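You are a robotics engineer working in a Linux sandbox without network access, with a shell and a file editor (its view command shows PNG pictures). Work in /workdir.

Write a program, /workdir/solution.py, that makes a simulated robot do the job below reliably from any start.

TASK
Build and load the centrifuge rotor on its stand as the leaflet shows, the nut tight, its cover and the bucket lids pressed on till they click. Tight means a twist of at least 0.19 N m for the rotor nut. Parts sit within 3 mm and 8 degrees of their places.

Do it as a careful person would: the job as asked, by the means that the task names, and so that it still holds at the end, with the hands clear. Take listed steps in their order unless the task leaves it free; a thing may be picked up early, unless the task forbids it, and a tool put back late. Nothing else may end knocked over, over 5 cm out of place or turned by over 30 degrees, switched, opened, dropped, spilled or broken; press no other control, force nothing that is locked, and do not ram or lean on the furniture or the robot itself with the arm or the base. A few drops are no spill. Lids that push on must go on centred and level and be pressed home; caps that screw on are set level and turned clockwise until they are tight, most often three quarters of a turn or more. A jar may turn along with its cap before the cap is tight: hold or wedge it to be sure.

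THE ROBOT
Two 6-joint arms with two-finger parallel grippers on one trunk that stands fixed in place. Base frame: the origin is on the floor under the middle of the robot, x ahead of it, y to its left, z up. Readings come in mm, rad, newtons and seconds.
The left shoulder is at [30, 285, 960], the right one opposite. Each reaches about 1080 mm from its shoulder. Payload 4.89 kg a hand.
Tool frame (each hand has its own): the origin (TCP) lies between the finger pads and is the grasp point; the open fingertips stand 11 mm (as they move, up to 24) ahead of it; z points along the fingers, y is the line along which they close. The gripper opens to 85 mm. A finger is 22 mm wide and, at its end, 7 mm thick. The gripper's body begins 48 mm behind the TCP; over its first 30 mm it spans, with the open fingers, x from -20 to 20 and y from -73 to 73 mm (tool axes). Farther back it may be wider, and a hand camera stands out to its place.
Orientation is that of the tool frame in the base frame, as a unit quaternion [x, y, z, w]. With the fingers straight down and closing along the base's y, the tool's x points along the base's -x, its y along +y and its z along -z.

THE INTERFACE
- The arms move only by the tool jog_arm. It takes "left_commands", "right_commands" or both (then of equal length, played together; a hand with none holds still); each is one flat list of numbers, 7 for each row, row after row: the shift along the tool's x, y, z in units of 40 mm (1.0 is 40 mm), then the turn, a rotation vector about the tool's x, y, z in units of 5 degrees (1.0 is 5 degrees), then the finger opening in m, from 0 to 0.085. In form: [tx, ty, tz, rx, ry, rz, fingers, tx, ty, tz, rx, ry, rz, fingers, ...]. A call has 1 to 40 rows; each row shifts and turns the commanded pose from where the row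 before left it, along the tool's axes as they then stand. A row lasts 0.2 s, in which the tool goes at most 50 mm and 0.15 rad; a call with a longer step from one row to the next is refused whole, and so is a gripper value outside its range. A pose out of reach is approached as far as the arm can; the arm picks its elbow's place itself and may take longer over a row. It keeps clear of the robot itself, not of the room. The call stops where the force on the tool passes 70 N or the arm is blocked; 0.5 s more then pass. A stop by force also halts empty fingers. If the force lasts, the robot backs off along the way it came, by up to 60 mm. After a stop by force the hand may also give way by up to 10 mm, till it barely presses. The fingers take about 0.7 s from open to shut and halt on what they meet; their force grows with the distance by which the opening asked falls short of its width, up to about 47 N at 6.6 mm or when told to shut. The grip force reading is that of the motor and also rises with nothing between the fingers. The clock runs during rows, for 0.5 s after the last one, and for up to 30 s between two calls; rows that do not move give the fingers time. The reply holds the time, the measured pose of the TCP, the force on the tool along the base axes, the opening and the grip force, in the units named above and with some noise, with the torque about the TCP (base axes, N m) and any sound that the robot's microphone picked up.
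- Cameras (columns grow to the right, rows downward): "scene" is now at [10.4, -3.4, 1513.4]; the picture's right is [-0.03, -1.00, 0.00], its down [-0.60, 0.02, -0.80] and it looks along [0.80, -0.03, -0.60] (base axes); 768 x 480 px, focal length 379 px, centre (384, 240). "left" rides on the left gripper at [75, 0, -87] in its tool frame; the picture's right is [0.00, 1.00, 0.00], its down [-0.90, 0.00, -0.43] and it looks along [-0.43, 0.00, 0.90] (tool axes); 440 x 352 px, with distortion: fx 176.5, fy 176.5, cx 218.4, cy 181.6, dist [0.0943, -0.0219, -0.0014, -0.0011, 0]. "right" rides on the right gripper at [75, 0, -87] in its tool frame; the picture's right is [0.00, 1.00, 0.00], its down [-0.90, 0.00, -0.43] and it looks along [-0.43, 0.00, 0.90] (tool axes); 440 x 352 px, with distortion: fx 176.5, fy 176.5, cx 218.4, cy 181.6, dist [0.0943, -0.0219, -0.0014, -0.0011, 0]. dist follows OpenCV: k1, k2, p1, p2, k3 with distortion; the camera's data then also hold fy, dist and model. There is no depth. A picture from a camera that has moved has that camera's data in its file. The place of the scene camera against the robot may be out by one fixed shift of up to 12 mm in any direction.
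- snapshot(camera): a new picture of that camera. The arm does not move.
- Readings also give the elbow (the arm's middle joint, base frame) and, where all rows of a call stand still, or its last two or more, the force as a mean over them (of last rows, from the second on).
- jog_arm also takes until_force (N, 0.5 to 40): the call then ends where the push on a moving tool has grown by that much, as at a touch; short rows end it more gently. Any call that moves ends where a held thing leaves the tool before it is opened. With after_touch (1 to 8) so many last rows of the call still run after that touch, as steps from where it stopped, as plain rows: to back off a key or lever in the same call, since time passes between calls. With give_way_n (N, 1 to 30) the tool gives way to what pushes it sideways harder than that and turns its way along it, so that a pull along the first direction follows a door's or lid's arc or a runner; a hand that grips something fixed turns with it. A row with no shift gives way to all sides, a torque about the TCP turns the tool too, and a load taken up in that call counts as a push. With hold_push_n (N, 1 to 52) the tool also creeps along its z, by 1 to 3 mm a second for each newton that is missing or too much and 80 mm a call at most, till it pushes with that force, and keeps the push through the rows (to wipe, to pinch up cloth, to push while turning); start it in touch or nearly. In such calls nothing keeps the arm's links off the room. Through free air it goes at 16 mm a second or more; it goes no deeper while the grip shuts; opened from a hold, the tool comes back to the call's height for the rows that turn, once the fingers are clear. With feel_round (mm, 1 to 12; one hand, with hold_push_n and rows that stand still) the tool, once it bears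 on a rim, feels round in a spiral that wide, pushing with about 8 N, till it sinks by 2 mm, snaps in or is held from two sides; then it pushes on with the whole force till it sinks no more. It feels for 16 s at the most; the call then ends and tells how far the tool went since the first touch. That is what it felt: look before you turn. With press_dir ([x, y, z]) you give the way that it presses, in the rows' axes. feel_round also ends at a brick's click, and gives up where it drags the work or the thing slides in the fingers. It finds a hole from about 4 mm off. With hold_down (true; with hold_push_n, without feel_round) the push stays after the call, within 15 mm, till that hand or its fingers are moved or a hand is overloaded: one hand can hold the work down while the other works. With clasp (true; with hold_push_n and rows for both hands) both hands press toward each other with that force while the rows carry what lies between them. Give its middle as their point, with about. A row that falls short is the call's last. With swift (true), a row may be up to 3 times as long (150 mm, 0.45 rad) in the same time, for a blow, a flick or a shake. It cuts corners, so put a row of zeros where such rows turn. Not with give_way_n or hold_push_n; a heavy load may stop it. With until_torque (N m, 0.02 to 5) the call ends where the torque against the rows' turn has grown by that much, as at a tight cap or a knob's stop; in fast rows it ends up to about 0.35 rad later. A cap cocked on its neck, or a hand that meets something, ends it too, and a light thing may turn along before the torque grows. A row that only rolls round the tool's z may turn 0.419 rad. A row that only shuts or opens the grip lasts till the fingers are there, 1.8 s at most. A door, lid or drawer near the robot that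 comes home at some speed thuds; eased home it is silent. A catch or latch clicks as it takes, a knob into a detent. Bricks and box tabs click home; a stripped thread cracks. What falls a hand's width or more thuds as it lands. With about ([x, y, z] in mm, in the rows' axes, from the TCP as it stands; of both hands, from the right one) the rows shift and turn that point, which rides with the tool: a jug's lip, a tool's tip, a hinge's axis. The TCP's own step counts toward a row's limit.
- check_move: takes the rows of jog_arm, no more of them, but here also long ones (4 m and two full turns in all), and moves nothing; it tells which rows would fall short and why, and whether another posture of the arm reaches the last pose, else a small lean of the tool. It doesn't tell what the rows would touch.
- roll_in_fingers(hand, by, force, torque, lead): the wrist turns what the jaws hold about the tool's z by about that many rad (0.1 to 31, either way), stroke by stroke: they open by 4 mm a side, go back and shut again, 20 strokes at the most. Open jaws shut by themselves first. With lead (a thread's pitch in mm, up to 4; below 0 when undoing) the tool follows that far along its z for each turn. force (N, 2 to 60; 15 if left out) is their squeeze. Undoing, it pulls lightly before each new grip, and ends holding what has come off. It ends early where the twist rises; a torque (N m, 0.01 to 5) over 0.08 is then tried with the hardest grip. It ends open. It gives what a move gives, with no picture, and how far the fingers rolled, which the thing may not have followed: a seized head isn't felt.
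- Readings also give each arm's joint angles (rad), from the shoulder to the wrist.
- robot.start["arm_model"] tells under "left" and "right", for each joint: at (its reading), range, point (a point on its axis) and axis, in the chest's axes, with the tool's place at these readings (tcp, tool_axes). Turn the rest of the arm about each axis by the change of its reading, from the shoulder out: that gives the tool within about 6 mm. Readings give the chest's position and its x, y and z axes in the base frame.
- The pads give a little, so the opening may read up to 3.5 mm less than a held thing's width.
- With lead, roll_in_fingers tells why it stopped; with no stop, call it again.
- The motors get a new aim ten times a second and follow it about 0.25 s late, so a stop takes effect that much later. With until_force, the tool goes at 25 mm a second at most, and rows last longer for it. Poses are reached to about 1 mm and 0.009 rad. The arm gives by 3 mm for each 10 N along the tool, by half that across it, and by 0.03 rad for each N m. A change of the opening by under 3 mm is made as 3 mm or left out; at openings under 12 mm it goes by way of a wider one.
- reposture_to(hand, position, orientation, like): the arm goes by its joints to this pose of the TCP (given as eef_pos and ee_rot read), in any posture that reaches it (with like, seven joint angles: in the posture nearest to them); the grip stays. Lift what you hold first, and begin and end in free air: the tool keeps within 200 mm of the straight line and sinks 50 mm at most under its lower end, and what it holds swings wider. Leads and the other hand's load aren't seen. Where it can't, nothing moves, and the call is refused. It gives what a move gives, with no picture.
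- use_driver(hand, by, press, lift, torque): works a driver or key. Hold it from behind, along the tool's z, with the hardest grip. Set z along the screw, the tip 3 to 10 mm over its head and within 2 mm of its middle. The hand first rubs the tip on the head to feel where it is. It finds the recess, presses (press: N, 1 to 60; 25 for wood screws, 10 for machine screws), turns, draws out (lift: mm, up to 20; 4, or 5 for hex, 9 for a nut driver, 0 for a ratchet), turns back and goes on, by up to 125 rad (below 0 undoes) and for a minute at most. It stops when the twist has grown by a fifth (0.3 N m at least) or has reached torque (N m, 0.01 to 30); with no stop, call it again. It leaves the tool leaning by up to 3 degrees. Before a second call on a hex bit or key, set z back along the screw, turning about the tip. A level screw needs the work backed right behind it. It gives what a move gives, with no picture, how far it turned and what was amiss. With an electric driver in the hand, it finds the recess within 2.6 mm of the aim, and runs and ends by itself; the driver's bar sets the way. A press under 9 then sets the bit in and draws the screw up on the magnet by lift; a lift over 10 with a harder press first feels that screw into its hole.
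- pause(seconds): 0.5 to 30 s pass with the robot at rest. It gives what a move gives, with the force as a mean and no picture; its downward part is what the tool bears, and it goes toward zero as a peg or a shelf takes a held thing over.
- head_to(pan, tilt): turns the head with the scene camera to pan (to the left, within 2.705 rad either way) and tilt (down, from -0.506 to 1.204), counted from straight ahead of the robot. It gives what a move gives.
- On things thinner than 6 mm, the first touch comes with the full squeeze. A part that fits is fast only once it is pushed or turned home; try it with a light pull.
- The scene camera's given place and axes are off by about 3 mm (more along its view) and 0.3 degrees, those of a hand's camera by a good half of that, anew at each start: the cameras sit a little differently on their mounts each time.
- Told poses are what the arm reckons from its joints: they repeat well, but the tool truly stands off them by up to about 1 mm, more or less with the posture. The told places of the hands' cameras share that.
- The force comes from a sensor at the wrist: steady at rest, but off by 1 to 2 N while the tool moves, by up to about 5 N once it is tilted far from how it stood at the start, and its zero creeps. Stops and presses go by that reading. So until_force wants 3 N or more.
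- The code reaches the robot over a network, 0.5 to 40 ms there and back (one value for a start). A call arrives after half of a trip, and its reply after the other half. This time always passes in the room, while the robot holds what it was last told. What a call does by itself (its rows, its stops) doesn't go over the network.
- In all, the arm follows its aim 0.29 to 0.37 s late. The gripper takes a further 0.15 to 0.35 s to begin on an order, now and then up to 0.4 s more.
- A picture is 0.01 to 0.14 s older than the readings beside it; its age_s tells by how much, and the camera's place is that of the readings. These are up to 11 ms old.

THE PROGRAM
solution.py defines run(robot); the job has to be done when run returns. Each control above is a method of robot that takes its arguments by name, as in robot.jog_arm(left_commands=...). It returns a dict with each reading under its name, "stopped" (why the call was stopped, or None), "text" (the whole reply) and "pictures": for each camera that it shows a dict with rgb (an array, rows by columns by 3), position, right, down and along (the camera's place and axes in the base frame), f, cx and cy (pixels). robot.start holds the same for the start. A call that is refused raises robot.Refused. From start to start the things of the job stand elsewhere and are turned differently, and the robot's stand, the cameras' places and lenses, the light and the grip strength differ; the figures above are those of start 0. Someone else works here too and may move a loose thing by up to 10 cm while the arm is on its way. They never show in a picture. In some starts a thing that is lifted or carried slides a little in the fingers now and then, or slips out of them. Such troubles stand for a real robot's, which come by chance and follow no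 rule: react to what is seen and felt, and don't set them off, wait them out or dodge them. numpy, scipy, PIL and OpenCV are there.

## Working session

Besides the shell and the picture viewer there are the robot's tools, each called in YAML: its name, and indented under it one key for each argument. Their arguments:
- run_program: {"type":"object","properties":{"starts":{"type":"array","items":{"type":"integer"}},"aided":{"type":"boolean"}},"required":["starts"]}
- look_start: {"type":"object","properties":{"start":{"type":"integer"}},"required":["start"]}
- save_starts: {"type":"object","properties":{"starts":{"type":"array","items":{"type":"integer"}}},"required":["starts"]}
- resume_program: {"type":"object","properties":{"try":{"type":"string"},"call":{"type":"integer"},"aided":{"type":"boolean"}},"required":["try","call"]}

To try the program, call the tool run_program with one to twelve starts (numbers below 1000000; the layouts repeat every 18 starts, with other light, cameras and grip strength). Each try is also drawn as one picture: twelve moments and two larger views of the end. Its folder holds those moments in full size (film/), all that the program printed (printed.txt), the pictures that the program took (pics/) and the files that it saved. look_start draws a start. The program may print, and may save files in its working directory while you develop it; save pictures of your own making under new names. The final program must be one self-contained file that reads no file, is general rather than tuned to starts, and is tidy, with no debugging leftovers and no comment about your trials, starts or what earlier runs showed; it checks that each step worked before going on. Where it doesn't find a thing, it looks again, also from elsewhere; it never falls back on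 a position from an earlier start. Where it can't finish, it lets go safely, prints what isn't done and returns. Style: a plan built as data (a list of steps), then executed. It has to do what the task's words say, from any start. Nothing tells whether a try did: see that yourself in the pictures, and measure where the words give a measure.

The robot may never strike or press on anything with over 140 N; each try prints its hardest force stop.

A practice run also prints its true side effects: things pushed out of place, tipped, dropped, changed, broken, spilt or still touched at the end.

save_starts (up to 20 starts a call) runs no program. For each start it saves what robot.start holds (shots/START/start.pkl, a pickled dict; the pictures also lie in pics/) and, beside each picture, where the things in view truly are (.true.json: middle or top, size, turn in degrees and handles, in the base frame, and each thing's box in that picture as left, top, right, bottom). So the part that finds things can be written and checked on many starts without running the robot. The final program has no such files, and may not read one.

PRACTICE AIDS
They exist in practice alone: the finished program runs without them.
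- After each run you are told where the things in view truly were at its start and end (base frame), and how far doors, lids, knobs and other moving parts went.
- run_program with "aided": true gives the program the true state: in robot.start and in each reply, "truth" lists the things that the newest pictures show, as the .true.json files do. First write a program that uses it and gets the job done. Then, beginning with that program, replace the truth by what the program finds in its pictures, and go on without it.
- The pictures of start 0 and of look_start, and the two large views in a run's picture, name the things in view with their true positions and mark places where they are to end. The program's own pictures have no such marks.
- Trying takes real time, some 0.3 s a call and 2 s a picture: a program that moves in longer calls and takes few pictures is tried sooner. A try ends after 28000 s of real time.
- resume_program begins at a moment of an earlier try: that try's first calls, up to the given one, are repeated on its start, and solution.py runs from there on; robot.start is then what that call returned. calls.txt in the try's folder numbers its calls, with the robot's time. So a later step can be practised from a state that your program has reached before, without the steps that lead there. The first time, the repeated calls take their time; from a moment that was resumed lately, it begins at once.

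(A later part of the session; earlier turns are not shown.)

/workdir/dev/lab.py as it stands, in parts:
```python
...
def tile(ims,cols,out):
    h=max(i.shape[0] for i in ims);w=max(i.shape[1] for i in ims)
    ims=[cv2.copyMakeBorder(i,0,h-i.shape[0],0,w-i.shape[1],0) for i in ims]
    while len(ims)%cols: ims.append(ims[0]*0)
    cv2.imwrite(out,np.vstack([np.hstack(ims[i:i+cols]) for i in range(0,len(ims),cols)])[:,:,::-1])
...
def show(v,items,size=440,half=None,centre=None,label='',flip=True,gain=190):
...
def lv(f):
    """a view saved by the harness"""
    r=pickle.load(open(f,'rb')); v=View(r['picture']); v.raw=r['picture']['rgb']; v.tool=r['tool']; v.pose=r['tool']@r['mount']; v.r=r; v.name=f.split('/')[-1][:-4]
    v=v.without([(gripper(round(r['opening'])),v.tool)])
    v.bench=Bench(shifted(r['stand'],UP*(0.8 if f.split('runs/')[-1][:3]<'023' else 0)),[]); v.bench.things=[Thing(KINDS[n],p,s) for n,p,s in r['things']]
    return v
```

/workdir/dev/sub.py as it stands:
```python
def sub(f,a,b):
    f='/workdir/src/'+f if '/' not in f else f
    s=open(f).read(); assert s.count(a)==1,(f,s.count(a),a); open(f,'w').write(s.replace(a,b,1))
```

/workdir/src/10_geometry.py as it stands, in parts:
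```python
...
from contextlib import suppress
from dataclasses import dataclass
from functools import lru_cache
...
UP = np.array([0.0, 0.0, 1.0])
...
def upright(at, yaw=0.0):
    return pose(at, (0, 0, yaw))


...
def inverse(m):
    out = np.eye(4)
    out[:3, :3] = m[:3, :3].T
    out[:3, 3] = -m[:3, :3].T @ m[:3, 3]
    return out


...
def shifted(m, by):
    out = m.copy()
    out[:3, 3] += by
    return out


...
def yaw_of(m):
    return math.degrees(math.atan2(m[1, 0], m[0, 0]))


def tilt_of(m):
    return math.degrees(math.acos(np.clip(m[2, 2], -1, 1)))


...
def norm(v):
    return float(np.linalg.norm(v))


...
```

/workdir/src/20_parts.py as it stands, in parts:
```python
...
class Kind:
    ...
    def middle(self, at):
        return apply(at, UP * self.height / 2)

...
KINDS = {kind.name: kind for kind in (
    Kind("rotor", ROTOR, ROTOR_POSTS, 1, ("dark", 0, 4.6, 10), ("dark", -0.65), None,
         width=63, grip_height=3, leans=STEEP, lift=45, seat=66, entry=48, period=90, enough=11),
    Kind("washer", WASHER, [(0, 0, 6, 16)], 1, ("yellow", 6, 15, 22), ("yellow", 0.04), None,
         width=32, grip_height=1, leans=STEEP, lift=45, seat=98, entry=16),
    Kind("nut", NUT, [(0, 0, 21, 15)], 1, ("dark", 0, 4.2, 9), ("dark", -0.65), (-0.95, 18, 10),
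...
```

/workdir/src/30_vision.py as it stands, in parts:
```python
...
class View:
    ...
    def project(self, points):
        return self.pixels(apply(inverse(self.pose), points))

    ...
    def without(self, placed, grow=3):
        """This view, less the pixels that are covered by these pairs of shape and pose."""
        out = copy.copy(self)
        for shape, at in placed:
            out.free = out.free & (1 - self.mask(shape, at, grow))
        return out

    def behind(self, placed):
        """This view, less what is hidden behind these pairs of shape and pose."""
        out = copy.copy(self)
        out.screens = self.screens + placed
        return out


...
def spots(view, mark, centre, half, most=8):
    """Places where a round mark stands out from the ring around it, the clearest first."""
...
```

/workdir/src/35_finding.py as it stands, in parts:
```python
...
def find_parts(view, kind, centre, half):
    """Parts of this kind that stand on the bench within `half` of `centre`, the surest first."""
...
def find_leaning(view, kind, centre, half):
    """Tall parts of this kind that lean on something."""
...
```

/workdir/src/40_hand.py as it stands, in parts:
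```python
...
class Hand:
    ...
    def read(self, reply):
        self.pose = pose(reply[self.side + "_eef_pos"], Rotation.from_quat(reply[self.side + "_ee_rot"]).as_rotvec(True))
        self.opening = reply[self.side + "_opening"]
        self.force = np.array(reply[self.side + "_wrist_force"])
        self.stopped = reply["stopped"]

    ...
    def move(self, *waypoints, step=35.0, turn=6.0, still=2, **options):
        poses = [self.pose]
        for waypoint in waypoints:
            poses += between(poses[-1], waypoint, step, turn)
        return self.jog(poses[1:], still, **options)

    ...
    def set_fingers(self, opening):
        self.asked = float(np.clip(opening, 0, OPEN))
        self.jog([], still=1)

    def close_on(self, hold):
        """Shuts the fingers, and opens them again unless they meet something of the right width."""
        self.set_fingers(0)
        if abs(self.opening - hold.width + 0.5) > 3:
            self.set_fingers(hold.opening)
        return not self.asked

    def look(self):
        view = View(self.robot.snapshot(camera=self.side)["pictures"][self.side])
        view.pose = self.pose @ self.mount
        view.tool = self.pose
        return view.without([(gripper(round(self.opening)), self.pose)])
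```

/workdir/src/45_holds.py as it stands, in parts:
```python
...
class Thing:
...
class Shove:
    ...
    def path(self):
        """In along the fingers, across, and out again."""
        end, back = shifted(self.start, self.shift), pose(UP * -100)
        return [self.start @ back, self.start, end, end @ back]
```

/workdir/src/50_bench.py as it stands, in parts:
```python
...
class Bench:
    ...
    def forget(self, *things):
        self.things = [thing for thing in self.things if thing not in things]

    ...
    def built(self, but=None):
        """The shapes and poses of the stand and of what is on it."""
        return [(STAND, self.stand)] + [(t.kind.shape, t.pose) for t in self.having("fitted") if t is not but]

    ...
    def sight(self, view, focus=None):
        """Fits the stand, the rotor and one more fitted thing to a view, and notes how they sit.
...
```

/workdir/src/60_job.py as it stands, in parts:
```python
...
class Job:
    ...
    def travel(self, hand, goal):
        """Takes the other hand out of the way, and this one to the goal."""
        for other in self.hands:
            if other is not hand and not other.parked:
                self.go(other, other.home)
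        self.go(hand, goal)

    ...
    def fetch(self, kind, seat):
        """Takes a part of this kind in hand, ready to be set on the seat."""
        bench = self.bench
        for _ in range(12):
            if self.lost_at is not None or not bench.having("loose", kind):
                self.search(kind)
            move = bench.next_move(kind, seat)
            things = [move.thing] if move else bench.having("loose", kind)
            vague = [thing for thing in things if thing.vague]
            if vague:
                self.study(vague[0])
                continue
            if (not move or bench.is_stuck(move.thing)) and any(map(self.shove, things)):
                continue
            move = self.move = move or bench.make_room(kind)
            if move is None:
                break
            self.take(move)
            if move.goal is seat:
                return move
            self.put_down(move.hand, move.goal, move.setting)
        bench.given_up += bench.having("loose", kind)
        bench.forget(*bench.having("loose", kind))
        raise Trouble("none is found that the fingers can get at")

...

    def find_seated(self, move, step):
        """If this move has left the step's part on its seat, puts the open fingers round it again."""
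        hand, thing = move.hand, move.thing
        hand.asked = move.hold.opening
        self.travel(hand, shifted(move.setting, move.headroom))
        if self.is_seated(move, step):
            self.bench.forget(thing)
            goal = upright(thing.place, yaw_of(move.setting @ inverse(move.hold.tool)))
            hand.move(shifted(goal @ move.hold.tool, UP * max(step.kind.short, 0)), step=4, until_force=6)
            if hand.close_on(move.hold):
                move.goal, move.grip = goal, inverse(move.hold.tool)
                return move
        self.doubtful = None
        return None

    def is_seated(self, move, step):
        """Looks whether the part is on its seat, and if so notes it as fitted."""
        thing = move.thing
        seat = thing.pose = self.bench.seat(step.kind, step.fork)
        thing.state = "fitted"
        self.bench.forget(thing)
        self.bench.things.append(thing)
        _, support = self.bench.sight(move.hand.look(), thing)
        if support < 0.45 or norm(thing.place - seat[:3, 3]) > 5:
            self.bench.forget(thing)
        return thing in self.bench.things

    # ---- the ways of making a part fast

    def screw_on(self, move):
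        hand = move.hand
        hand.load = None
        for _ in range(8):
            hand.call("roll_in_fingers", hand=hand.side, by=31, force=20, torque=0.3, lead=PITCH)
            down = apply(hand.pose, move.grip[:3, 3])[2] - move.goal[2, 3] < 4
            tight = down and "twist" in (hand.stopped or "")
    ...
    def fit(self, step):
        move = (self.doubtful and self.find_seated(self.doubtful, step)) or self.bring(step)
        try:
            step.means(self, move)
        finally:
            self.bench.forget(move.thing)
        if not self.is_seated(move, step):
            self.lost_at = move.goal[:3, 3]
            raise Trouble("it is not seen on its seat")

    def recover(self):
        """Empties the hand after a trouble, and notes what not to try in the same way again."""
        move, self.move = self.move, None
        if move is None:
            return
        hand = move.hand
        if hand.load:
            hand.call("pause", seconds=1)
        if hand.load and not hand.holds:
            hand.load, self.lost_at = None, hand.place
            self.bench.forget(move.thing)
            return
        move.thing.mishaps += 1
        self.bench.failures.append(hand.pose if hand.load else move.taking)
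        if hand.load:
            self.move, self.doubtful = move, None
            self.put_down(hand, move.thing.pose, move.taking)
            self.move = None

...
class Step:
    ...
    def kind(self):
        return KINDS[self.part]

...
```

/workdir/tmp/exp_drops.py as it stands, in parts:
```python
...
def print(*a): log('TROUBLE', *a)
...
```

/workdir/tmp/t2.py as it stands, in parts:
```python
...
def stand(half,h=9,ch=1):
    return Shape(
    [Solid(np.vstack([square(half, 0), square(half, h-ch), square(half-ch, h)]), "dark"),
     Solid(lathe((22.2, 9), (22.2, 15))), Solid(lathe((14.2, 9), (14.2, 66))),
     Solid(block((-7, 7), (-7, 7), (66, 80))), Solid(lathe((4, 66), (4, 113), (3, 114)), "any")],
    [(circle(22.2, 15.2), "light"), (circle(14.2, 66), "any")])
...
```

```bash
cd /workdir && cat src/40_hand.py src/45_holds.py; cat dev/build.py; cat dev/hooks.py; cat tmp/exp_after.py; cat tmp/lean.py
```

```text
# ---------------------------------------------------------------------- arms

FINGERS_DOWN = pose(turn=(0, 180, 0))
CAMERA_IN_TOOL = np.array([75.0, 0.0, -87.0])
OPEN = 85.0
WRIST_RADIUS = 65.0


class Trouble(Exception):
    """Something did not go as it should."""


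def tool_pose(at, heading, lean):
    """Fingers down and leaning toward `heading`, closing along a level line."""
    return upright(at, heading) @ pose(turn=(0, -lean, 0)) @ FINGERS_DOWN


def heading_of(tool):
    return math.degrees(math.atan2(-tool[0, 1], tool[1, 1]))


def lean_of(tool):
    return 180 - tilt_of(tool)


def viewpoint(target, distance, heading, lean, off_axis=10.0):
    """The tool pose whose camera sees the target, `off_axis` degrees further from the fingers."""
    tool = tool_pose((0, 0, 0), heading, lean)
    a = math.radians(25.4 - off_axis)
    return shifted(tool, target - apply(tool, CAMERA_IN_TOOL + distance * np.array([-math.sin(a), 0, math.cos(a)])))


def between(a, b, step, turn):
    """Tool poses from a (left out) to b along a straight line. The heading never swings through the rear."""
    shift, swing = b[:3, 3] - a[:3, 3], heading_of(b) - heading_of(a)
    rest = turn_between(upright((0, 0, 0), swing) @ a, b)
    n = max(1, math.ceil(norm(shift) / step), math.ceil((abs(swing) + norm(rest)) / turn))
    return [upright(a[:3, 3] + shift * k / n, swing * k / n) @ shifted(a, -a[:3, 3]) @ pose(turn=rest * k / n)
            for k in range(1, n + 1)]


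class Hand:
    """One arm with its gripper and camera. Moves are reckoned from the measured pose."""

    def __init__(self, robot, side, clicks):
        self.robot, self.side, self.clicks = robot, side, clicks
        self.mirror = np.array([1, 1 if side == "left" else -1, 1])
        self.shoulder = np.add(robot.start["chest position"], robot.start["arm_model"][side]["point"][0])
        self.home = tool_pose(self.shoulder + self.mirror * [390, 30, 290], 0, 0)
        self.read(robot.start)
        self.mount = inverse(self.pose) @ View(robot.start["pictures"][side]).pose
        self.asked = min(self.opening, OPEN)
        self.load = None

    def read(self, reply):
        self.pose = pose(reply[self.side + "_eef_pos"], Rotation.from_quat(reply[self.side + "_ee_rot"]).as_rotvec(True))
        self.opening = reply[self.side + "_opening"]
        self.force = np.array(reply[self.side + "_wrist_force"])
        self.stopped = reply["stopped"]

    def call(self, control, **arguments):
        reply = getattr(self.robot, control)(**arguments)
        self.read(reply)
        for line in reply["text"].splitlines():
            self.clicks += re.findall(r"snap|pop", line) if line.startswith("heard") else []

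    @property
    def place(self):
        return self.pose[:3, 3]

    @property
    def parked(self):
        return norm(self.place - self.home[:3, 3]) < 20

    @property
    def holds(self):
        return self.load and self.opening > self.load.hold.width / 2 and "left the tool" not in (self.stopped or "")

    def posture(self, tool):
        """What the arm has to spare at a pose (mm of stretch, or degrees of a joint), and where its wrist joints are."""
        x, z = tool[:3, 0] * self.mirror, tool[:3, 2] * self.mirror
        wrist = (tool[:3, 3] - self.shoulder) * self.mirror - 242 * z
        out = math.sqrt(max(wrist[0] ** 2 + wrist[1] ** 2 - 134 ** 2, 1.0))
        pan = pose(turn=(0, 0, math.degrees(math.atan2(wrist[1], wrist[0]) + math.atan2(134, out))))[:3, :3]
        x, z = x @ pan, z @ pan
        bend, pitch = math.degrees(math.acos(np.clip(-z[1], -1, 1))), math.atan2(-z[0], -z[2])
        link = 100 * np.array([-math.cos(pitch), 0, math.sin(pitch)])
        stretch = math.hypot(out + link[0], wrist[2] + link[2])
        x = (pose(turn=(-bend, 0, 0)) @ pose(turn=(0, -math.degrees(pitch), 0)))[:3, :3] @ x
        roll = math.degrees(math.atan2(x[2], -x[0]))
        joints = self.shoulder + self.mirror * (wrist + np.array([0 * link, link, link + [0, 134, 0]]) @ pan.T)
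        return min(816.5 - stretch, stretch - 300, 170 - abs(roll), 70 - abs(bend - 90)), joints

    def slack(self, tool):
        return self.posture(tool)[0]

    def within_reach(self, tool):
        """The pose, drawn in toward the shoulder as far as the arm needs it."""
        inward = (self.shoulder - tool[:3, 3]) * [1, 1, 0]
        choices = (shifted(tool, inward / norm(inward) * by) for by in range(0, 150, 2))
        return next((choice for choice in choices if self.slack(choice) >= 3), tool)

    def bearing(self, place):
        return math.degrees(math.atan2(*(place - self.shoulder)[1::-1]))

    def jog(self, poses, still=2, **options):
        """One row to each pose, then rows at rest. Tells whether all of them ran."""
        rows, last = [], self.pose
        for tool in list(poses) + [None] * still:
            tool = last if tool is None else tool
            rows.append([*(inverse(last) @ tool)[:3, 3] / 40, *turn_between(last, tool) / 5, self.asked / 1000])
            last = tool
        for first in range(0, len(rows), 40):
            flat = [float(v) for row in rows[first:first + 40] for v in row]
            self.call("jog_arm", **{self.side + "_commands": flat}, **options)
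            if self.load and not self.holds:
                raise Trouble("it has slipped out of the fingers")
            if self.stopped:
                return False
        return True

    def move(self, *waypoints, step=35.0, turn=6.0, still=2, **options):
        poses = [self.pose]
        for waypoint in waypoints:
            poses += between(poses[-1], waypoint, step, turn)
        return self.jog(poses[1:], still, **options)

    def rise(self, by, step=8.0):
        self.move(self.within_reach(shifted(self.pose, UP * by)), step=step)

    def trim(self, goal):
        """Takes out what the arm is left off its goal in free air."""
        for _ in range(2):
            if norm(goal[:3, 3] - self.place) > 0.8 or norm(turn_between(self.pose, goal)) > 0.5:
                self.move(goal, step=5)

    def push_down(self, force, poses=(), rows=10):
        self.jog(poses, rows, hold_push_n=force, press_dir=[float(v) for v in -self.pose[2, :3]])

    def set_fingers(self, opening):
        self.asked = float(np.clip(opening, 0, OPEN))
        self.jog([], still=1)

    def close_on(self, hold):
        """Shuts the fingers, and opens them again unless they meet something of the right width."""
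        self.set_fingers(0)
        if abs(self.opening - hold.width + 0.5) > 3:
            self.set_fingers(hold.opening)
        return not self.asked

    def look(self):
        view = View(self.robot.snapshot(camera=self.side)["pictures"][self.side])
        view.pose = self.pose @ self.mount
        view.tool = self.pose
        return view.without([(gripper(round(self.opening)), self.pose)])


# ------------------------------------------------------------- holding parts

@dataclass(frozen=True, eq=False)
class Hold:
    """A way to hold a part: the tool's pose in the part's frame, and the width between the pads."""
    tool: np.ndarray
    width: float

    @property
    def opening(self):
        """With this the fingers pass over the part."""
        return min(OPEN, round(self.width) + 16)


def end_hold(end, width, height, lean):
    """From one end, with the fingertips `height` short of the other and the part's axis running through the pads."""
    across = math.copysign(min(abs(lean) / 3, width / 5.5), lean)
    height += (11 - abs(across)) * math.sin(math.radians(abs(lean)))
    return Hold(end @ tool_pose(UP * height, 0, lean) @ pose((-across, 0, -fingertip(width))), width)


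def top_holds(kind, leans):
    return [end_hold(np.eye(4), kind.width, kind.grip_height, lean) for lean in leans]


def all_holds(kind):
    """From the top, from the foot and from the side, for a part that has to be moved or turned over first."""
    if kind.shape is ROTOR:
        return top_holds(kind, kind.leans)
    foot = kind.shape.corners[kind.shape.corners[:, 2] <= 20]
    width = 2 * np.hypot(foot[:, 0], foot[:, 1]).max()
    leans = (-58, -52, -46, -30, -15, 0, 15, 30, 36, 42)
    return (top_holds(kind, leans)
            + [end_hold(pose(UP * kind.height, (0, 180, 0)), width, max(kind.height - 20, 2), lean) for lean in leans]
            + [Hold(tool_pose(UP * min(kind.height / 2, 25), 0, lean) @ pose(UP * (7 - fingertip(width))), width)
               for lean in (-110, -90, -70, 70, 90, 110)])


def headroom(tool, hold, points):
    """How far the tool has to rise for its fingertips to be clear of these points."""
    tips = apply(tool, block((-11, 11), (-hold.opening / 2, hold.opening / 2), (fingertip(hold.width),)))
    return UP * (points[:, 2].max() - tips[:, 2].min() + 22)


@dataclass(eq=False)
class Thing:
    kind: Kind
    pose: np.ndarray
    state: str            # "unsure", "loose", "held" or "fitted"
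    weight: float = 0     # of the best sighting of it
    support: float = 0
    studied: bool = False  # whether it has been looked at from the side, where it now is
    mishaps: int = 0

    @property
    def place(self):
        return self.pose[:3, 3]

    @property
    def middle(self):
        return self.kind.middle(self.pose)

    @property
    def stands(self):
        return tilt_of(self.pose) < 20

    @property
    def racked(self):
        return bool(self.kind.raised) and self.stands and self.state == "loose"

    @property
    def vague(self):
        """Whether it takes a look from the side to tell which way it points."""
        return not self.studied and (self.kind.shape is BUCKET or not self.stands)

    @property
    def points(self):
        return apply(self.pose, self.kind.shape.surface)

    @property
    def posts(self):
        if not self.stands:
            return posts_under(self.points)
        return posts_at(self.pose, self.kind.posts + RACK_POSTS * self.racked)


@dataclass(eq=False)
class Move:
    """How a hand takes a thing and brings it to a goal."""
    hand: Hand
    thing: Thing
    hold: Hold
    spin: float         # of the hold about the thing's axis
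    goal: np.ndarray
    setting: np.ndarray  # the tool's pose at the goal
    merit: float
    grip: np.ndarray = None   # the thing's pose in the tool's frame, as last seen
    taken: np.ndarray = None  # the same, as seen just after it was lifted or had slid

    @property
    def taking(self):
        return spun(self.thing.pose, self.spin) @ self.hold.tool

    @property
    def headroom(self):
        """Over the thing at its goal."""
        return headroom(self.setting, self.hold, apply(self.goal, self.thing.kind.shape.corners))


@dataclass(eq=False)
class Shove:
    """How shut fingertips slide a thing along: pressing on its top if there is no `level`, else pushing from behind."""
    hand: Hand
    shift: np.ndarray
    level: float     # of the fingertips over the thing's foot
    start: np.ndarray = None

    def aimed(self, points, heading, lean):
        way, tool = self.shift / norm(self.shift), tool_pose((0, 0, 0), heading, lean)
        low, high = points.min(0), points.max(0)
        fingers = apply(tool, grid((11, 11), (8, 8), (20, 2)) + UP * (fingertip(0) - 20))
        rise = (low[2] + self.level if self.level else high[2] + 4) - fingers[:, 2].min()
        tips = fingers[fingers[:, 2] + rise < high[2] + 4.5]
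        over = ((low + high) / 2 - tips.mean(0)) * [1, 1, 0]
        ahead = (points @ way).min() - ((tips + over) @ way).max() - 5 if self.level else np.ptp(points @ way) / 7
        self.start = shifted(tool, UP * rise + over + way * ahead)
        return self

    @property
    def path(self):
        """In along the fingers, across, and out again."""
        end, back = shifted(self.start, self.shift), pose(UP * -100)
        return [self.start @ back, self.start, end, end @ back]
"""build.py final | build.py LAST [run_dir step]"""
import sys,glob,base64,pickle
src=''.join(open(f).read() for f in sorted(glob.glob('/workdir/src/*.py')))
if sys.argv[1]!='final':
    res=''
    if len(sys.argv)>3:
        raw=open(glob.glob('/workdir/runs/%s*/state%02d.pkl'%(sys.argv[2],int(sys.argv[3])))[0],'rb').read(); res=base64.b64encode(raw).decode()
        print('resume at call',pickle.loads(raw)['call'])
    src+='\nLAST=%s\nRESUME=%r\nHOOKS=%r\n'%(sys.argv[1],res,open('/workdir/dev/hooks.py').read()+(open('/workdir/tmp/exp.py').read() if 'exp' in sys.argv else ''))+open('/workdir/dev/debug.py').read()
compile(src,'solution.py','exec')
open('/workdir/solution.py','w').write(src)
def _state(job):
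    return dict(stand=job.bench.stand, things=[{**vars(t), 'kind': t.kind.name} for t in job.bench.things],
                hands=[{k: v for k, v in vars(h).items() if k not in ('robot', 'load', 'clicks')} for h in job.hands],
                job={k: v for k, v in vars(job).items() if k not in ('robot', 'hands', 'bench', 'clicks', 'move', 'doubtful')},
                bench={**{k: v for k, v in vars(job.bench).items() if k not in ('things', 'hands')}, 'upset': [k.name for k in job.bench.upset], 'given_up': []}, call=_S['call'])
def _restore(robot, st):
    job = Job.__new__(Job); job.robot = robot; job.hands = []; job.clicks = []; job.lost_at = job.move = job.doubtful = None; vars(job).update(st['job'])
    for d in st['hands']:
        h = Hand.__new__(Hand); vars(h).update(d); h.robot = robot; h.load = None; h.clicks = job.clicks
        h.mirror = np.array([1, 1 if h.side == 'left' else -1, 1]); job.hands.append(h)
    job.bench = Bench(st['stand'], job.hands); vars(job.bench).update(st['bench']); job.bench.upset = {KINDS[n] for n in job.bench.upset}
    job.bench.things = [Thing(**{**t, 'kind': KINDS[t['kind']]}) for t in st['things']]
    return job
def _look(self, v):
    p = self.robot.last['pictures'][self.side]; job = _S['job']
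    pickle.dump(dict(picture=dict(p), tool=self.pose, mount=self.mount, opening=self.opening, side=self.side, grip=self.load and self.load.grip,
                     load=self.load and self.load.thing.kind.name, truth=self.robot.last.get('truth'), stand=job.bench.stand,
                     things=[(t.kind.name, t.pose, t.state) for t in job.bench.things]), open('v%04d.pkl' % _S['call'], 'wb'))
    log('  look', self.side)
_wrap(Hand, 'look', _look)
def _move(g):
    return g and '%s %s at %s tilt %.0f: h%.0f l%.0f -> %s tilt %.0f h%.0f l%.0f merit %.1f' % (g.hand.side, g.thing.kind.name, g.thing.middle.round(), tilt_of(g.thing.pose),
        heading_of(g.taking), lean_of(g.taking), g.goal[:3, 3].round(), tilt_of(g.goal), heading_of(g.setting), lean_of(g.setting), g.merit)
_wrap(Bench, 'next_move', lambda s, g, *a: log(' choose', _move(g)))
_wrap(Job, 'check_grip', lambda s, f, h, v, **k: log(' grip', (h.load.grip - inverse(h.load.hold.tool))[:3, 3], 'tilt %.1f' % (tilt_of(h.load.hold.tool @ h.load.grip)), 'sup', f.support, f.count, _true(h.load.thing.kind, h.pose @ h.load.grip)))
_wrap(Bench, 'sight', lambda s, r, v, f=None, *a: log(' sight', r[0], 'sup', r[1], 'rotor', [round(wrap(yaw_of(t.pose), 90), 1) for t in s.having('fitted', KINDS['rotor'])], f and (f.kind.name, f.place - s.stand[:3, 3], _true(f.kind, shifted(f.pose, r[0])))))
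_wrap(Job, 'lower', lambda s, r, h, seat: log(' lowered', r, float(s.height_over(h, seat))))
_wrap(Bench, 'take_in', lambda s, r, *a, **k: log(' seen', [(t.kind.name, t.middle[:2].round(1).tolist(), round(tilt_of(t.pose)), round(t.support, 2), round(t.weight, 1), _true(t.kind, t.pose)[9:]) for t in r]))
_wrap(Job, 'search', lambda s, r, kind: log(' SURVEY', [(t.state[0], t.middle[:2].round().tolist(), round(tilt_of(t.pose)), round(t.support, 2), round(t.weight, 1)) for t in s.bench.things if t.kind is kind and t.state != 'fitted'], 'missing', s.bench.missing(kind)))
_wrap(Job, 'study', lambda s, r, t: log(' studied', t.state, t.middle.round(), round(tilt_of(t.pose)), t.support, _true(t.kind, t.pose)))
_wrap(Bench, 'make_room', lambda s, g, *a: log(' choose ROOM', _move(g)))
def _result(s, r, step):
    seat = s.bench.seat(KINDS[step.part], step.fork)
    ts = [t for t in _S['truth'] if t['name'] == _NAMES[step.part] and norm(seat[:2, 3] - t['centre'][:2]) < 20]
    log(' RESULT', step.part, step.fork, [(t['centre'][:2], t['foot_top_z'], t['yaw'], t['tilt']) for t in ts])
_wrap(Job, 'fit', _result)
_cal = calibrate
def calibrate(*a):
    r = _cal(*a); log(' calibrated', r[0][:3, 3], _pose(r[1]), 'sup', r[2]); return r
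_wrap(Bench, 'shove_for', lambda s, g, t: log(' choose SHOVE', t.kind.name, (t.middle - s.stand[:3, 3]).round(), round(tilt_of(t.pose)), g and (g.hand.side, g.level, round(heading_of(g.start)), round(lean_of(g.start)), g.shift.round())))
def experiment(job, robot, L, R):
    B = job.bench; step = PLAN[pickle.loads(base64.b64decode(RESUME))['step']]
    hand = min((L, R), key=lambda h: h.parked)
    gone = min(B.having('loose', step.kind), key=lambda t: norm(t.place[:2] - GONE) if GONE is not None else 0)
    B.forget(gone); B.upset.add(step.kind); job.lost_at = hand.place
    for h in job.hands: h.asked = h.opening
    job.carry_out(step); log('END', show=True)
GONE = None
ATTEMPTS = 5
import sys,time; sys.path.insert(0,'/workdir/dev')
from lab import *
cases=[('030_start24','bucket',118,172,(53,-52,53)),('032_start37','bucket',714,724,(63,-56,53)),('027_start11','tube',695,705,(47,52,62)),('030_start18','tube',781,790,(33,116,49)),('030_start23','sleeve',242,262,(-14,-37,115))]
ims=[]
for run,name,a,b,true in cases:
    kind=KINDS[name]
    for f in sorted(glob.glob('runs/%s/v*.pkl'%run)):
        if not a<=int(f[-8:-4])<=b: continue
        v=lv(f); B=v.bench
        if not v.shows(v.project(B.stand[:3,3]+true)) or norm(v.eye-B.stand[:3,3]-true)>400: continue
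        upon=v.behind(B.built()).without(B.built()[2:]); t0=time.time(); S=[]
        for level,lo,hi in STAND_LEVELS:
            S+=[s for s in find_leaning(upon,kind,B.stand[:3,3]+UP*level,170) if lo<np.abs(kind.middle(inverse(B.stand)@s.pose)[:2]).max()<hi]
        S.sort(key=lambda s:-s.weight)
        print(run[4:],f[-8:-4],true,' '.join('(%d,%d,%d t%d a%d %.2f %.1f)'%(*(kind.middle(s.pose)-B.stand[:3,3]),tilt_of(s.pose),math.degrees(math.atan2(s.pose[1,2],s.pose[0,2])),s.support,s.weight) for s in S[:3]),'%.0fs'%(time.time()-t0),flush=True)
        if S and len(ims)<15: ims.append(show(upon,[(kind.bare,S[0].pose)],260,label=f[-8:-4]))
tile(ims,5,'tmp/a.png')
```

```bash
cd /workdir && cp -r src old/src6 && cat dev/sub.py dev/debug.py | head -120 && python3 - <<'E'
import sys; sys.path.insert(0,'dev')
from sub import sub
sub('src/40_hand.py','''    def close_on(self, hold):
        """Shuts the fingers, and opens them again unless they meet something of the right width."""
        self.set_fingers(0)
        if abs(self.opening - hold.width + 0.5) > 3:''','''    def close_on(self, hold, leeway=3):
        """Shuts the fingers, and opens them again unless they meet something of the right width."""
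        self.set_fingers(0)
        if abs(self.opening - hold.width + 0.5) > leeway:''')
s=open('src/60_job.py').read()
a=s.index('    def find_seated('); b=s.index('    # ---- the ways of making a part fast')
s=s[:a]+'''    def find_seated(self, move, step):
        """If a part is on the step's seat already, shuts the fingers on it as this move would have."""
        hand, hold = move.hand, move.hold
        hand.asked = hold.opening
        self.travel(hand, shifted(move.setting, move.headroom))
        thing = self.see_seated(hand, step)
        if thing:
            self.bench.forget(thing)
            goal = upright(thing.place, yaw_of(move.setting @ inverse(hold.tool)))
            hand.move(shifted(goal @ hold.tool, UP * max(step.kind.short, 0)), step=4, until_force=6)
            if hand.close_on(hold, leeway=5.5):
                return replace(move, thing=thing, goal=goal, grip=inverse(hold.tool))
        self.doubtful = None
        return None

    def see_seated(self, hand, step):
        """The step's part, noted as fitted, if a look shows it on its seat."""
        seat = self.bench.seat(step.kind, step.fork)
        thing = Thing(step.kind, seat, "fitted")
        self.bench.things.append(thing)
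        _, support = self.bench.sight(hand.look(), thing)
        if support >= 0.45 and norm(thing.place - seat[:3, 3]) <= 5:
            return thing
        self.bench.forget(thing)
        return None

'''+s[b:]
s=s.replace("if not self.is_seated(move, step):","if not self.see_seated(move.hand, step):")
s=s.replace("self.move, self.doubtful = move, None\n","self.move = move\n")
open('src/60_job.py','w').write(s)
sub('src/10_geometry.py','from dataclasses import dataclass','from dataclasses import dataclass, replace')
E
grep -n "is_seated" -r src dev tmp/exp*.py; cat runs/032_start37/log.txt | sed -n 1,5p; ls runs/032_start37 | head -30
```

```text
def sub(f,a,b):
    f='/workdir/src/'+f if '/' not in f else f
    s=open(f).read(); assert s.count(a)==1,(f,s.count(a),a); open(f,'w').write(s.replace(a,b,1))


# ---- development harness (never part of the final program)
import pickle, base64, traceback, re as _re, time as _time
np.set_printoptions(suppress=True, precision=2, linewidth=200)
_print = print
def print(*a): log('TROUBLE', *a, show=True)
_LOG = open('log.txt', 'w')
_S = dict(call=0, clock=0.0, truth={}, views=0)
def log(*a, show=False):
    t = '[%d %.0fs] ' % (_S['call'], _S['clock']) + ' '.join(('%.2f' % x) if isinstance(x, float) else str(x) for x in a)
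    _LOG.write(t + '\n'); _LOG.flush()
    if show: _print(t)
class _Robot:
    def __init__(s, r): s.r = r; s.start = r.start; s.Refused = r.Refused; s.last = None
    def __getattr__(s, name):
        f = getattr(s.r, name)
        def call(**k):
            rep = f(**k); _S['call'] += 1; s.last = rep
            _S['clock'] = rep.get('clock', _S['clock'])
            if rep.get('truth'): _S['truth'] = rep['truth']
            if name != 'snapshot':
                side = k.get('hand') or ('right' if 'right_commands' in k else 'left')
                opts = {a: (np.round(b, 2).tolist() if isinstance(b, (list, float)) else b) for a, b in k.items() if 'commands' not in a}
                n = len(k.get(side + '_commands', [])) // 7
                extra = [l for l in rep['text'].split('\n') if not _re.match(r'(clock|left_|right_|chest|head pan|truth|\w+ joints allow)', l) and l.strip()]
                log('   ', name, side[0], n, opts, np.array(rep[side + '_eef_pos']), 'F', np.array(rep[side + '_wrist_force']), 'T', np.array(rep[side + '_wrist_torque']),
                    'o', rep[side + '_opening'], '|', _re.sub(r'; the commanded pose now lies.*?got', '', ' '.join(extra))[:400])
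            return rep
        return call
def _wrap(cls, name, after):
    f = getattr(cls, name)
    def g(self, *a, **k):
        r = f(self, *a, **k); after(self, r, *a, **k); return r
    setattr(cls, name, g)
def _pose(m): return '%s yaw %.1f tilt %.1f' % (m[:3, 3], yaw_of(m), tilt_of(m))
_NAMES = {'rotor': 'centrifuge rotor', 'washer': 'clamp washer', 'nut': 'rotor nut', 'cover': 'nut cover', 'bucket': 'rotor bucket', 'sleeve': 'tube sleeve', 'tube': 'crude oil tube', 'lid': 'bucket lid'}
def _true(kind, at):
    ts = [t for t in _S['truth'] or [] if t['name'] == _NAMES[kind.name]]
    if not ts: return ''
    c = apply(at, [0, 0, kind.height / 2])
    t = min(ts, key=lambda t: norm(c - t['centre']))
    return 'true-est %s dyaw %.1f tilt %s' % (t['centre'] - c, wrap(t['yaw'] - yaw_of(at), kind.period) if kind.period else 0, t['tilt'])
exec(HOOKS)
def run(robot):
    robot = _Robot(robot)
    first = 0
    if RESUME:
        st = pickle.loads(base64.b64decode(RESUME)); first = st['step']; _S['call'] = st['call']
        job = _restore(robot, st)
        _S['job'] = job
    else:
        job = _S['job'] = Job(robot)
    try:
        if 'experiment' in globals():
            for h in job.hands: h.read(robot.start)
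            return experiment(job, robot, *job.hands)
        if not RESUME:
            job.get_ready()
            log('stand', _pose(job.bench.stand), [(t.kind.name, t.place[:2].round().tolist(), round(t.support, 2)) for t in job.bench.things])
        for k, step in list(enumerate(PLAN))[first:LAST]:
            pickle.dump({**_state(job), 'step': k}, open('state%02d.pkl' % k, 'wb'))
            log('STEP', k, step.part, step.fork)
            job.carry_out(step)
        pickle.dump({**_state(job), 'step': LAST}, open('state%02d.pkl' % LAST, 'wb'))
        if LAST == 20: job.finish()
        log('END', show=True)
    except Exception as e:
        log('FAILED', k if 'k' in dir() else '', repr(e), show=True); log(traceback.format_exc())
[1 4s]     jog_arm l 15 {} [ 449.4  450.  1249.9] F [-0.6  0.2  0. ] T [ 0.   -0.07  0.01] o 85.20 | 
[2 7s]     jog_arm r 15 {} [ 449.9 -450.6 1249.8] F [0.3 0.8 0.7] T [-0.12  0.06 -0.02] o 85.20 | 
[3 8s]     head_to l 0 {'pan': 0, 'tilt': 0.6} [ 449.4  450.  1249.9] F [-0.2 -0.2 -0.1] T [ 0.04 -0.03  0.01] o 85.20 | 
[5 16s]     jog_arm r 30 {} [ 796.2   27.3 1061.3] F [0.  0.2 0.5] T [-0.03  0.   -0.01] o 85.20 | 
[6 16s]   look right
calls.txt
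film
film.png
log.txt
pics
printed.txt
solution.py
state00.pkl
state01.pkl
state02.pkl
state03.pkl
state04.pkl
state05.pkl
v0006.pkl
v0008.pkl
v0010.pkl
v0012.pkl
v0014.pkl
v0017.pkl
v0019.pkl
v0021.pkl
v0023.pkl
v0025.pkl
v0027.pkl
v0033.pkl
v0035.pkl
v0043.pkl
v0045.pkl
v0051.pkl
v0053.pkl
```

```bash
cd /workdir && cat dev/slips.py; ls -d runs/*/ | sed 's/_start.*//' | uniq -c | tail -20; python3 dev/slips.py 032
```

```text
"""slips.py runprefix... : each natural slip, where the hand was, and where the part was next taken from"""
import glob,re,sys
for pre in sys.argv[1:]:
  for d in sorted(glob.glob('/workdir/runs/%s*'%pre)):
    L=open(d+'/log.txt').read().splitlines()
    for i,l in enumerate(L):
        if 'TROUBLE' in l and 'slipped' in l:
            m=re.search(r'\{.*?\} \[([^]]*)\]',L[i-1]); p=[round(float(x)) for x in m.group(1).split()] if m else None
            nxt=next((x for x in L[i:] if 'SURVEY' in x),''); 
            S=re.findall(r"\('l', \[([^]]*)\], (\d+)",nxt)
            print(d[14:],l[:l.index(']')+1],l.split('TROUBLE ')[1].split(':')[0],'hand',p and [p[0]-820,p[1]-50,p[2]-900],'loose',[(round(float(a.split(',')[0])-820),round(float(a.split(',')[1])-50),int(t)) for a,t in S if int(t) or len(S)==1],nxt[-14:])
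      1 runs/013
      1 runs/014
      1 runs/015
      6 runs/016
      1 runs/017
      1 runs/018
      1 runs/019
      1 runs/020
      1 runs/021
      1 runs/022
      2 runs/023
      6 runs/024
      1 runs/025
      6 runs/026
      8 runs/027
      1 runs/028
      8 runs/029
      8 runs/030
      1 runs/031
     12 runs/032
032_start28 [151 489s] bucket for fork 3 hand [64, -278, 109] loose []  missing False
032_start28 [183 569s] bucket for fork 2 hand [23, -263, 108] loose [(43, -286, 90)]  missing False
032_start30 [300 794s] tube for fork 3 hand [35, 273, 170] loose []  missing False
032_start31 [160 506s] bucket for fork 3 hand [10, -89, 189] loose [(120, -133, 90)]  missing False
032_start33 [314 851s] tube for fork 2 hand [0, 220, 170] loose [(-80, 120, 89)]  missing False
032_start33 [345 941s] tube for fork 2 hand [-100, -36, 147] loose [(-115, -51, 89)]  missing False
032_start34 [152 481s] bucket for fork 3 hand [64, -159, 140] loose []  missing False
032_start35 [68 148s] nut hand [-127, 35, 110] loose [(-131, 31, 0)]  missing False
032_start37 [140 452s] bucket for fork 1 hand [-1, 67, 134] loose []  missing False
032_start37 [714 1366s] bucket for fork 1 hand [47, -40, 207] loose []  missing False
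032_start37 [875 1680s] bucket for fork 1 hand [76, -306, 109] loose []  missing False
```

```bash
cd /workdir && cat dev/lab.py tmp/views.py; python3 tmp/views.py 027_start11 "(47,52,62)" 200 697 699 701 703 704 2>&1 | tail -5; ls runs/027_start11/v07*.pkl | head -20
```

```text
import glob,pickle,sys
exec(''.join(open(f).read() for f in sorted(glob.glob('/workdir/src/*.py'))),globals())
np.set_printoptions(suppress=True,precision=2,linewidth=170)
def tile(ims,cols,out):
    h=max(i.shape[0] for i in ims);w=max(i.shape[1] for i in ims)
    ims=[cv2.copyMakeBorder(i,0,h-i.shape[0],0,w-i.shape[1],0) for i in ims]
    while len(ims)%cols: ims.append(ims[0]*0)
    cv2.imwrite(out,np.vstack([np.hstack(ims[i:i+cols]) for i in range(0,len(ims),cols)])[:,:,::-1])
def loadv(f):
    r=pickle.load(open(f,'rb')); v=View(list(r['pictures'].values())[0]); v.r=r
    if 'p' in r:
        v.tool=pose(r['p']); v.tool[:3,:3]=r['R']; v.opening=r['opening']
        if 'gripper' in globals(): v.free=1-v.mask(gripper(round(v.opening)),v.tool,3)
    return v
def show(v,items,size=440,half=None,centre=None,label='',flip=True,gain=190):
    pts=[edge_points(v,s,a) for s,a in items]
    allp=np.vstack([p[1] for p in pts]) if pts else np.zeros((0,2))
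    if centre is None: centre=(allp.min(0)+allp.max(0))/2 if len(allp) else v.centre
    if half is None: half=np.ptp(allp,axis=0).max()/2+8 if len(allp) else 200
    sc=size/2/half*(-1 if flip else 1)
    M=np.array([[sc,0,size/2-centre[0]*sc],[0,sc,size/2-centre[1]*sc]])
    src=v.rgb*gain; src=src+(1-v.free[...,None])*np.array([30,0,30])
    im=cv2.warpAffine(src.clip(0,255).astype(np.uint8),M,(size,size),flags=cv2.INTER_CUBIC)
    for P,px,n,t in pts:
        if not len(px): continue
        o,s=find_edges(v,px,n,t,1.5)
        for q,oo,ss in zip(px,o,s):
            cv2.circle(im,tuple(np.rint((M[:,:2]@q+M[:,2])*4).astype(int)),4,(0,255,0) if abs(oo)<.9 and ss>.015 else (255,0,0),-1,shift=2)
    cv2.putText(im,label,(4,14),0,0.45,(255,255,0),1)
    return im
def dimfit(make,d0,views,place,spread,spans=(2,1.5,1.5,1.5),start=None,dspread=2.0,verbose=True):
    """coordinate-free dims fit: make(dims)->Shape; place(x)->[(view,cam,at)]"""
    d=np.array(d0,float); x=np.zeros(len(spread)) if start is None else np.array(start,float); spread=np.array(spread,float)
    for span in spans:
        S=make(d); Sd=[make(d+0.1*e) for e in np.eye(len(d))]
        rows=[];ms=[];ws=[]
        L=place(x); Lx=[place(x+0.01*e) for e in np.eye(len(x))]
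        for i,(v,cam,at) in enumerate(L):
            v.pose=cam; P,px,n,t=edge_points(v,S,at,1.0)
            if not len(P): continue
            o,s=find_edges(v,px,n,t,span)
            J=[((v.pixels(apply(inverse(l[i][1])@l[i][2],P))-px)*n).sum(-1)/.01 for l in Lx]
            for S2 in Sd:
                P2,px2,n2,t2=edge_points(v,S2,at,0.5)
                dd=np.linalg.norm(P[:,None]-P2[None],axis=-1); k=dd.argmin(1)
                J.append(np.where(dd.min(1)<1.5,((px2[k]-px)*(n+n2[k])/2).sum(-1),0).clip(-.4,.4)/.1)
            rows.append(np.stack(J,-1));ms.append(-o);ws.append(np.clip((s-.008)/.04,0,1))
        J=np.vstack(rows);m=np.concatenate(ms);w0=np.concatenate(ws); ch=np.zeros(J.shape[1])
        pr=np.r_[spread,np.full(len(d),dspread)]
        for _ in range(6):
            w=w0/(1+((m+J@ch)/.6)**2)**2/.25
            ch=-np.linalg.solve(J.T@(J*w[:,None])+np.diag(pr**-2),J.T@(w*m)+np.r_[x,d-d0]/pr**2)
        x=x+ch[:len(x)];d=d+ch[len(x):]; r=m+J@ch; g=(abs(r)<.9)&(w0>.2)
    if verbose: print('dims',d,'x',x,'sup %.2f rms %.2f'%(g.mean(),np.sqrt((r[g]**2).mean())))
    return d,x
def fingercal(views,rot=(0,0,0)):
    keep=[v.free for v in views]
    for v in views: v.free=np.zeros_like(v.free); v.free[200:252]=1
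    f=fit_edges(lambda x:[(v,v.told@pose(x,rot),FINGERTIPS,v.tool) for v in views],[3,3,3],(6,4,3,2,1.5))
    for v,k in zip(views,keep): v.free=k
    return pose(f.values,rot),f
def loaddata(d):
    data,truth=pickle.load(open(d+'/data.pkl','rb')); V={}
    for k,r in data.items():
        v=View(list(r['pictures'].values())[0]); v.raw=list(r['pictures'].values())[0]['rgb']; v.name=k
        if 'p' in r:
            v.tool=pose(r['p']); v.tool[:3,:3]=r['R']; v.opening=r['opening']; v.free=1-v.mask(gripper(round(v.opening)),v.tool,3)
        V[k]=v
    return V,truth
NAMES={'rotor':'centrifuge rotor','washer':'clamp washer','nut':'rotor nut','cover':'nut cover','bucket':'rotor bucket','sleeve':'tube sleeve','tube':'crude oil tube','lid':'bucket lid'}
def remount(V,names):
    v=V[names[0]]; m0=inverse(v.tool)@v.told
    import copy
    w=copy.copy(v); w.free=np.zeros_like(v.free); w.free[200:252]=1; w.pose=m0
    sh,_=best_shift(w,FINGERTIPS,np.eye(4),grid((6,.75),(6,.75),(6,1.5)))
    m0=shifted(m0,-sh)
    f=fit_edges(lambda x:[(w,shifted(m0,x),FINGERTIPS,np.eye(4))],[3,3,3],(3,2,1.5))
    for k in names: V[k].pose=V[k].tool@shifted(m0,f.values)
    return f
def lv(f):
    """a view saved by the harness"""
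    r=pickle.load(open(f,'rb')); v=View(r['picture']); v.raw=r['picture']['rgb']; v.tool=r['tool']; v.pose=r['tool']@r['mount']; v.r=r; v.name=f.split('/')[-1][:-4]
    v=v.without([(gripper(round(r['opening'])),v.tool)])
    v.bench=Bench(shifted(r['stand'],UP*(0.8 if f.split('runs/')[-1][:3]<'023' else 0)),[]); v.bench.things=[Thing(KINDS[n],p,s) for n,p,s in r['things']]
    return v
"""views.py run kind from to : the views in which a stray part of this kind is listed, cropped round the stand or the part"""
import sys; sys.path.insert(0,'/workdir/dev')
from lab import *
run,at,sc=sys.argv[1],np.array(eval(sys.argv[2]),float)+[820,50,900],float(sys.argv[3]); ims=[]
for c in sys.argv[4:]:
    v=lv(glob.glob('/workdir/runs/%s/v%04d.pkl'%(run,int(c)))[0])
    p=v.project(at); M=np.array([[-sc,0,160+sc*p[0]],[0,-sc,160+sc*p[1]]],float)
    im=cv2.warpAffine(v.raw,M,(320,320),flags=cv2.INTER_CUBIC); cv2.putText(im,'%s %s'%(run[4:],c),(4,14),0,0.45,(255,255,0),1); ims.append(im)
tile(ims,4,'/workdir/tmp/a.png')
Traceback (most recent call last):
  File "/workdir/tmp/views.py", line 6, in <module>
    v=lv(glob.glob('/workdir/runs/%s/v%04d.pkl'%(run,int(c)))[0])
         ~~~~~~~~~~~~~~~~~~~~~~~~~~~~~~~~~~~~~~~~~~~~~~~~~~~~^^^
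IndexError: list index out of range
runs/027_start11/v0702.pkl
runs/027_start11/v0704.pkl
runs/027_start11/v0707.pkl
runs/027_start11/v0715.pkl
runs/027_start11/v0720.pkl
runs/027_start11/v0722.pkl
runs/027_start11/v0725.pkl
runs/027_start11/v0727.pkl
runs/027_start11/v0729.pkl
runs/027_start11/v0731.pkl
runs/027_start11/v0734.pkl
runs/027_start11/v0736.pkl
runs/027_start11/v0743.pkl
runs/027_start11/v0745.pkl
runs/027_start11/v0752.pkl
runs/027_start11/v0754.pkl
runs/027_start11/v0760.pkl
runs/027_start11/v0765.pkl
runs/027_start11/v0767.pkl
runs/027_start11/v0770.pkl
```

```bash
cd /workdir && ls runs/027_start11/v069*.pkl; python3 tmp/views.py 027_start11 "(47,52,62)" 2 697 699 702 704 707 715 720 722 && cp tmp/a.png tmp/b.png; ls runs/030_start18/v078*.pkl; python3 tmp/views.py 030_start18 "(33,116,49)" 2 783 785 787 789
```

```text
runs/027_start11/v0692.pkl
runs/027_start11/v0697.pkl
runs/027_start11/v0699.pkl
runs/030_start18/v0783.pkl
runs/030_start18/v0785.pkl
runs/030_start18/v0787.pkl
runs/030_start18/v0789.pkl
```

View /workdir/tmp/b.png

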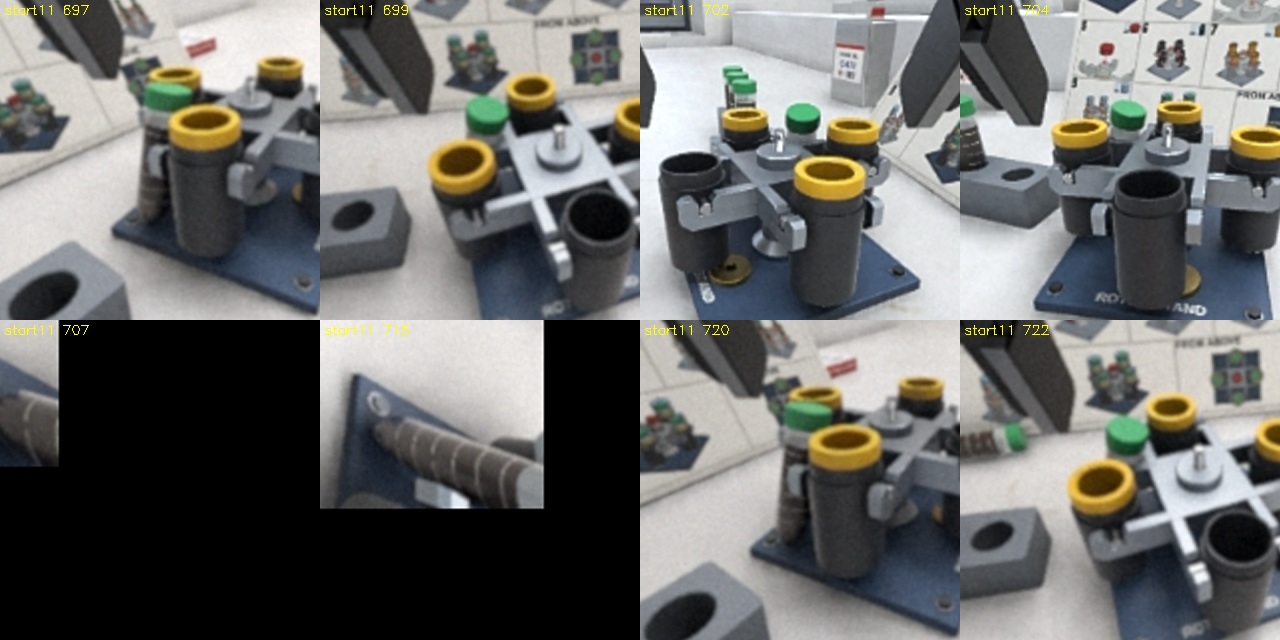

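```bash
cd /workdir && cat > tmp/lean2.py <<'E'
import sys,time; sys.path.insert(0,'/workdir/dev')
from lab import *
ims=[]
kind=KINDS['tube']
for f,true in [('027_start11/v0697',(47,52,62)),('027_start11/v0699',(47,52,62)),('027_start11/v0702',(47,52,62)),('027_start11/v0704',(47,52,62)),('027_start11/v0722',(47,52,62)),('030_start18/v0783',(33,116,49)),('030_start18/v0785',(33,116,49))]:
    v=lv('runs/%s.pkl'%f); B=v.bench
    print(f,[(t['centre'],t['tilt']) for t in v.r['truth'] if 'crude' in t['name'] and norm(np.array(t['centre'])-[820,50,950])<170])
    upon=v.behind(B.built()).without(B.built()[2:])
    centre=B.stand[:3,3]+UP*9
    sp=spots(upon,kind.mark,centre+UP*104,170,3); print('  spots',(sp-B.stand[:3,3]).round().tolist())
    for s in find_leaning(upon,kind,centre,170): 
        print('   ',kind.middle(s.pose)-B.stand[:3,3],tilt_of(s.pose),s.support,s.count)
    for s in find_parts(upon,kind,centre-UP*4,170): print('  up ',kind.middle(s.pose)-B.stand[:3,3],tilt_of(s.pose),s.support,s.count)
    ims.append(show(upon,[],320,half=70,centre=v.project(B.stand[:3,3]+true)))
tile(ims,4,'tmp/a.png')
E
python3 tmp/lean2.py
```

```text
027_start11/v0697 [([867.0, 102.0, 962.0], 15)]
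  spots [[-109.0, 114.0, 113.0], [128.0, 106.0, 113.0]]
027_start11/v0699 [([867.0, 102.0, 962.0], 15)]
  spots [[44.0, 42.0, 113.0], [89.0, -49.0, 113.0], [80.0, -82.0, 113.0]]
  up  [41.08 40.09 61.49] 0.0 0.8095238095238095 21
027_start11/v0702 [([867.0, 102.0, 962.0], 15)]
  spots [[38.0, 36.0, 113.0], [31.0, 159.0, 113.0], [-147.0, -132.0, 113.0]]
  up  [44.18 46.2  61.57] 0.0 0.52 25
027_start11/v0704 [([867.0, 102.0, 962.0], 15)]
  spots [[42.0, 42.0, 113.0], [-0.0, 164.0, 113.0]]
    [ 77.55 230.7   55.06] 28.545356808188078 0.5882352941176471 51
  up  [41.16 41.03 61.49] 0.0 0.56 25
027_start11/v0722 [([867.0, 102.0, 962.0], 15)]
  spots [[44.0, 42.0, 113.0], [59.0, 112.0, 113.0], [80.0, -82.0, 113.0]]
  up  [41.13 40.18 61.51] 0.0 0.9523809523809523 21
030_start18/v0783 [([853.0, 166.0, 949.0], 27), ([885.0, 48.0, 979.0], 1)]
  spots [[17.0, 96.0, 113.0], [106.0, -0.0, 113.0], [119.0, 33.0, 113.0]]
    [28.81 70.51 55.74] 35.07434938886869 0.8918918918918919 37
  up  [17.38 94.57 61.5 ] 0.0 0.5 36
030_start18/v0785 [([853.0, 166.0, 949.0], 27), ([885.0, 48.0, 979.0], 1)]
  spots [[30.0, 108.0, 113.0], [156.0, 54.0, 113.0]]
  up  [ 29.08 101.74  61.5 ] 0.0 0.5333333333333333 30
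```

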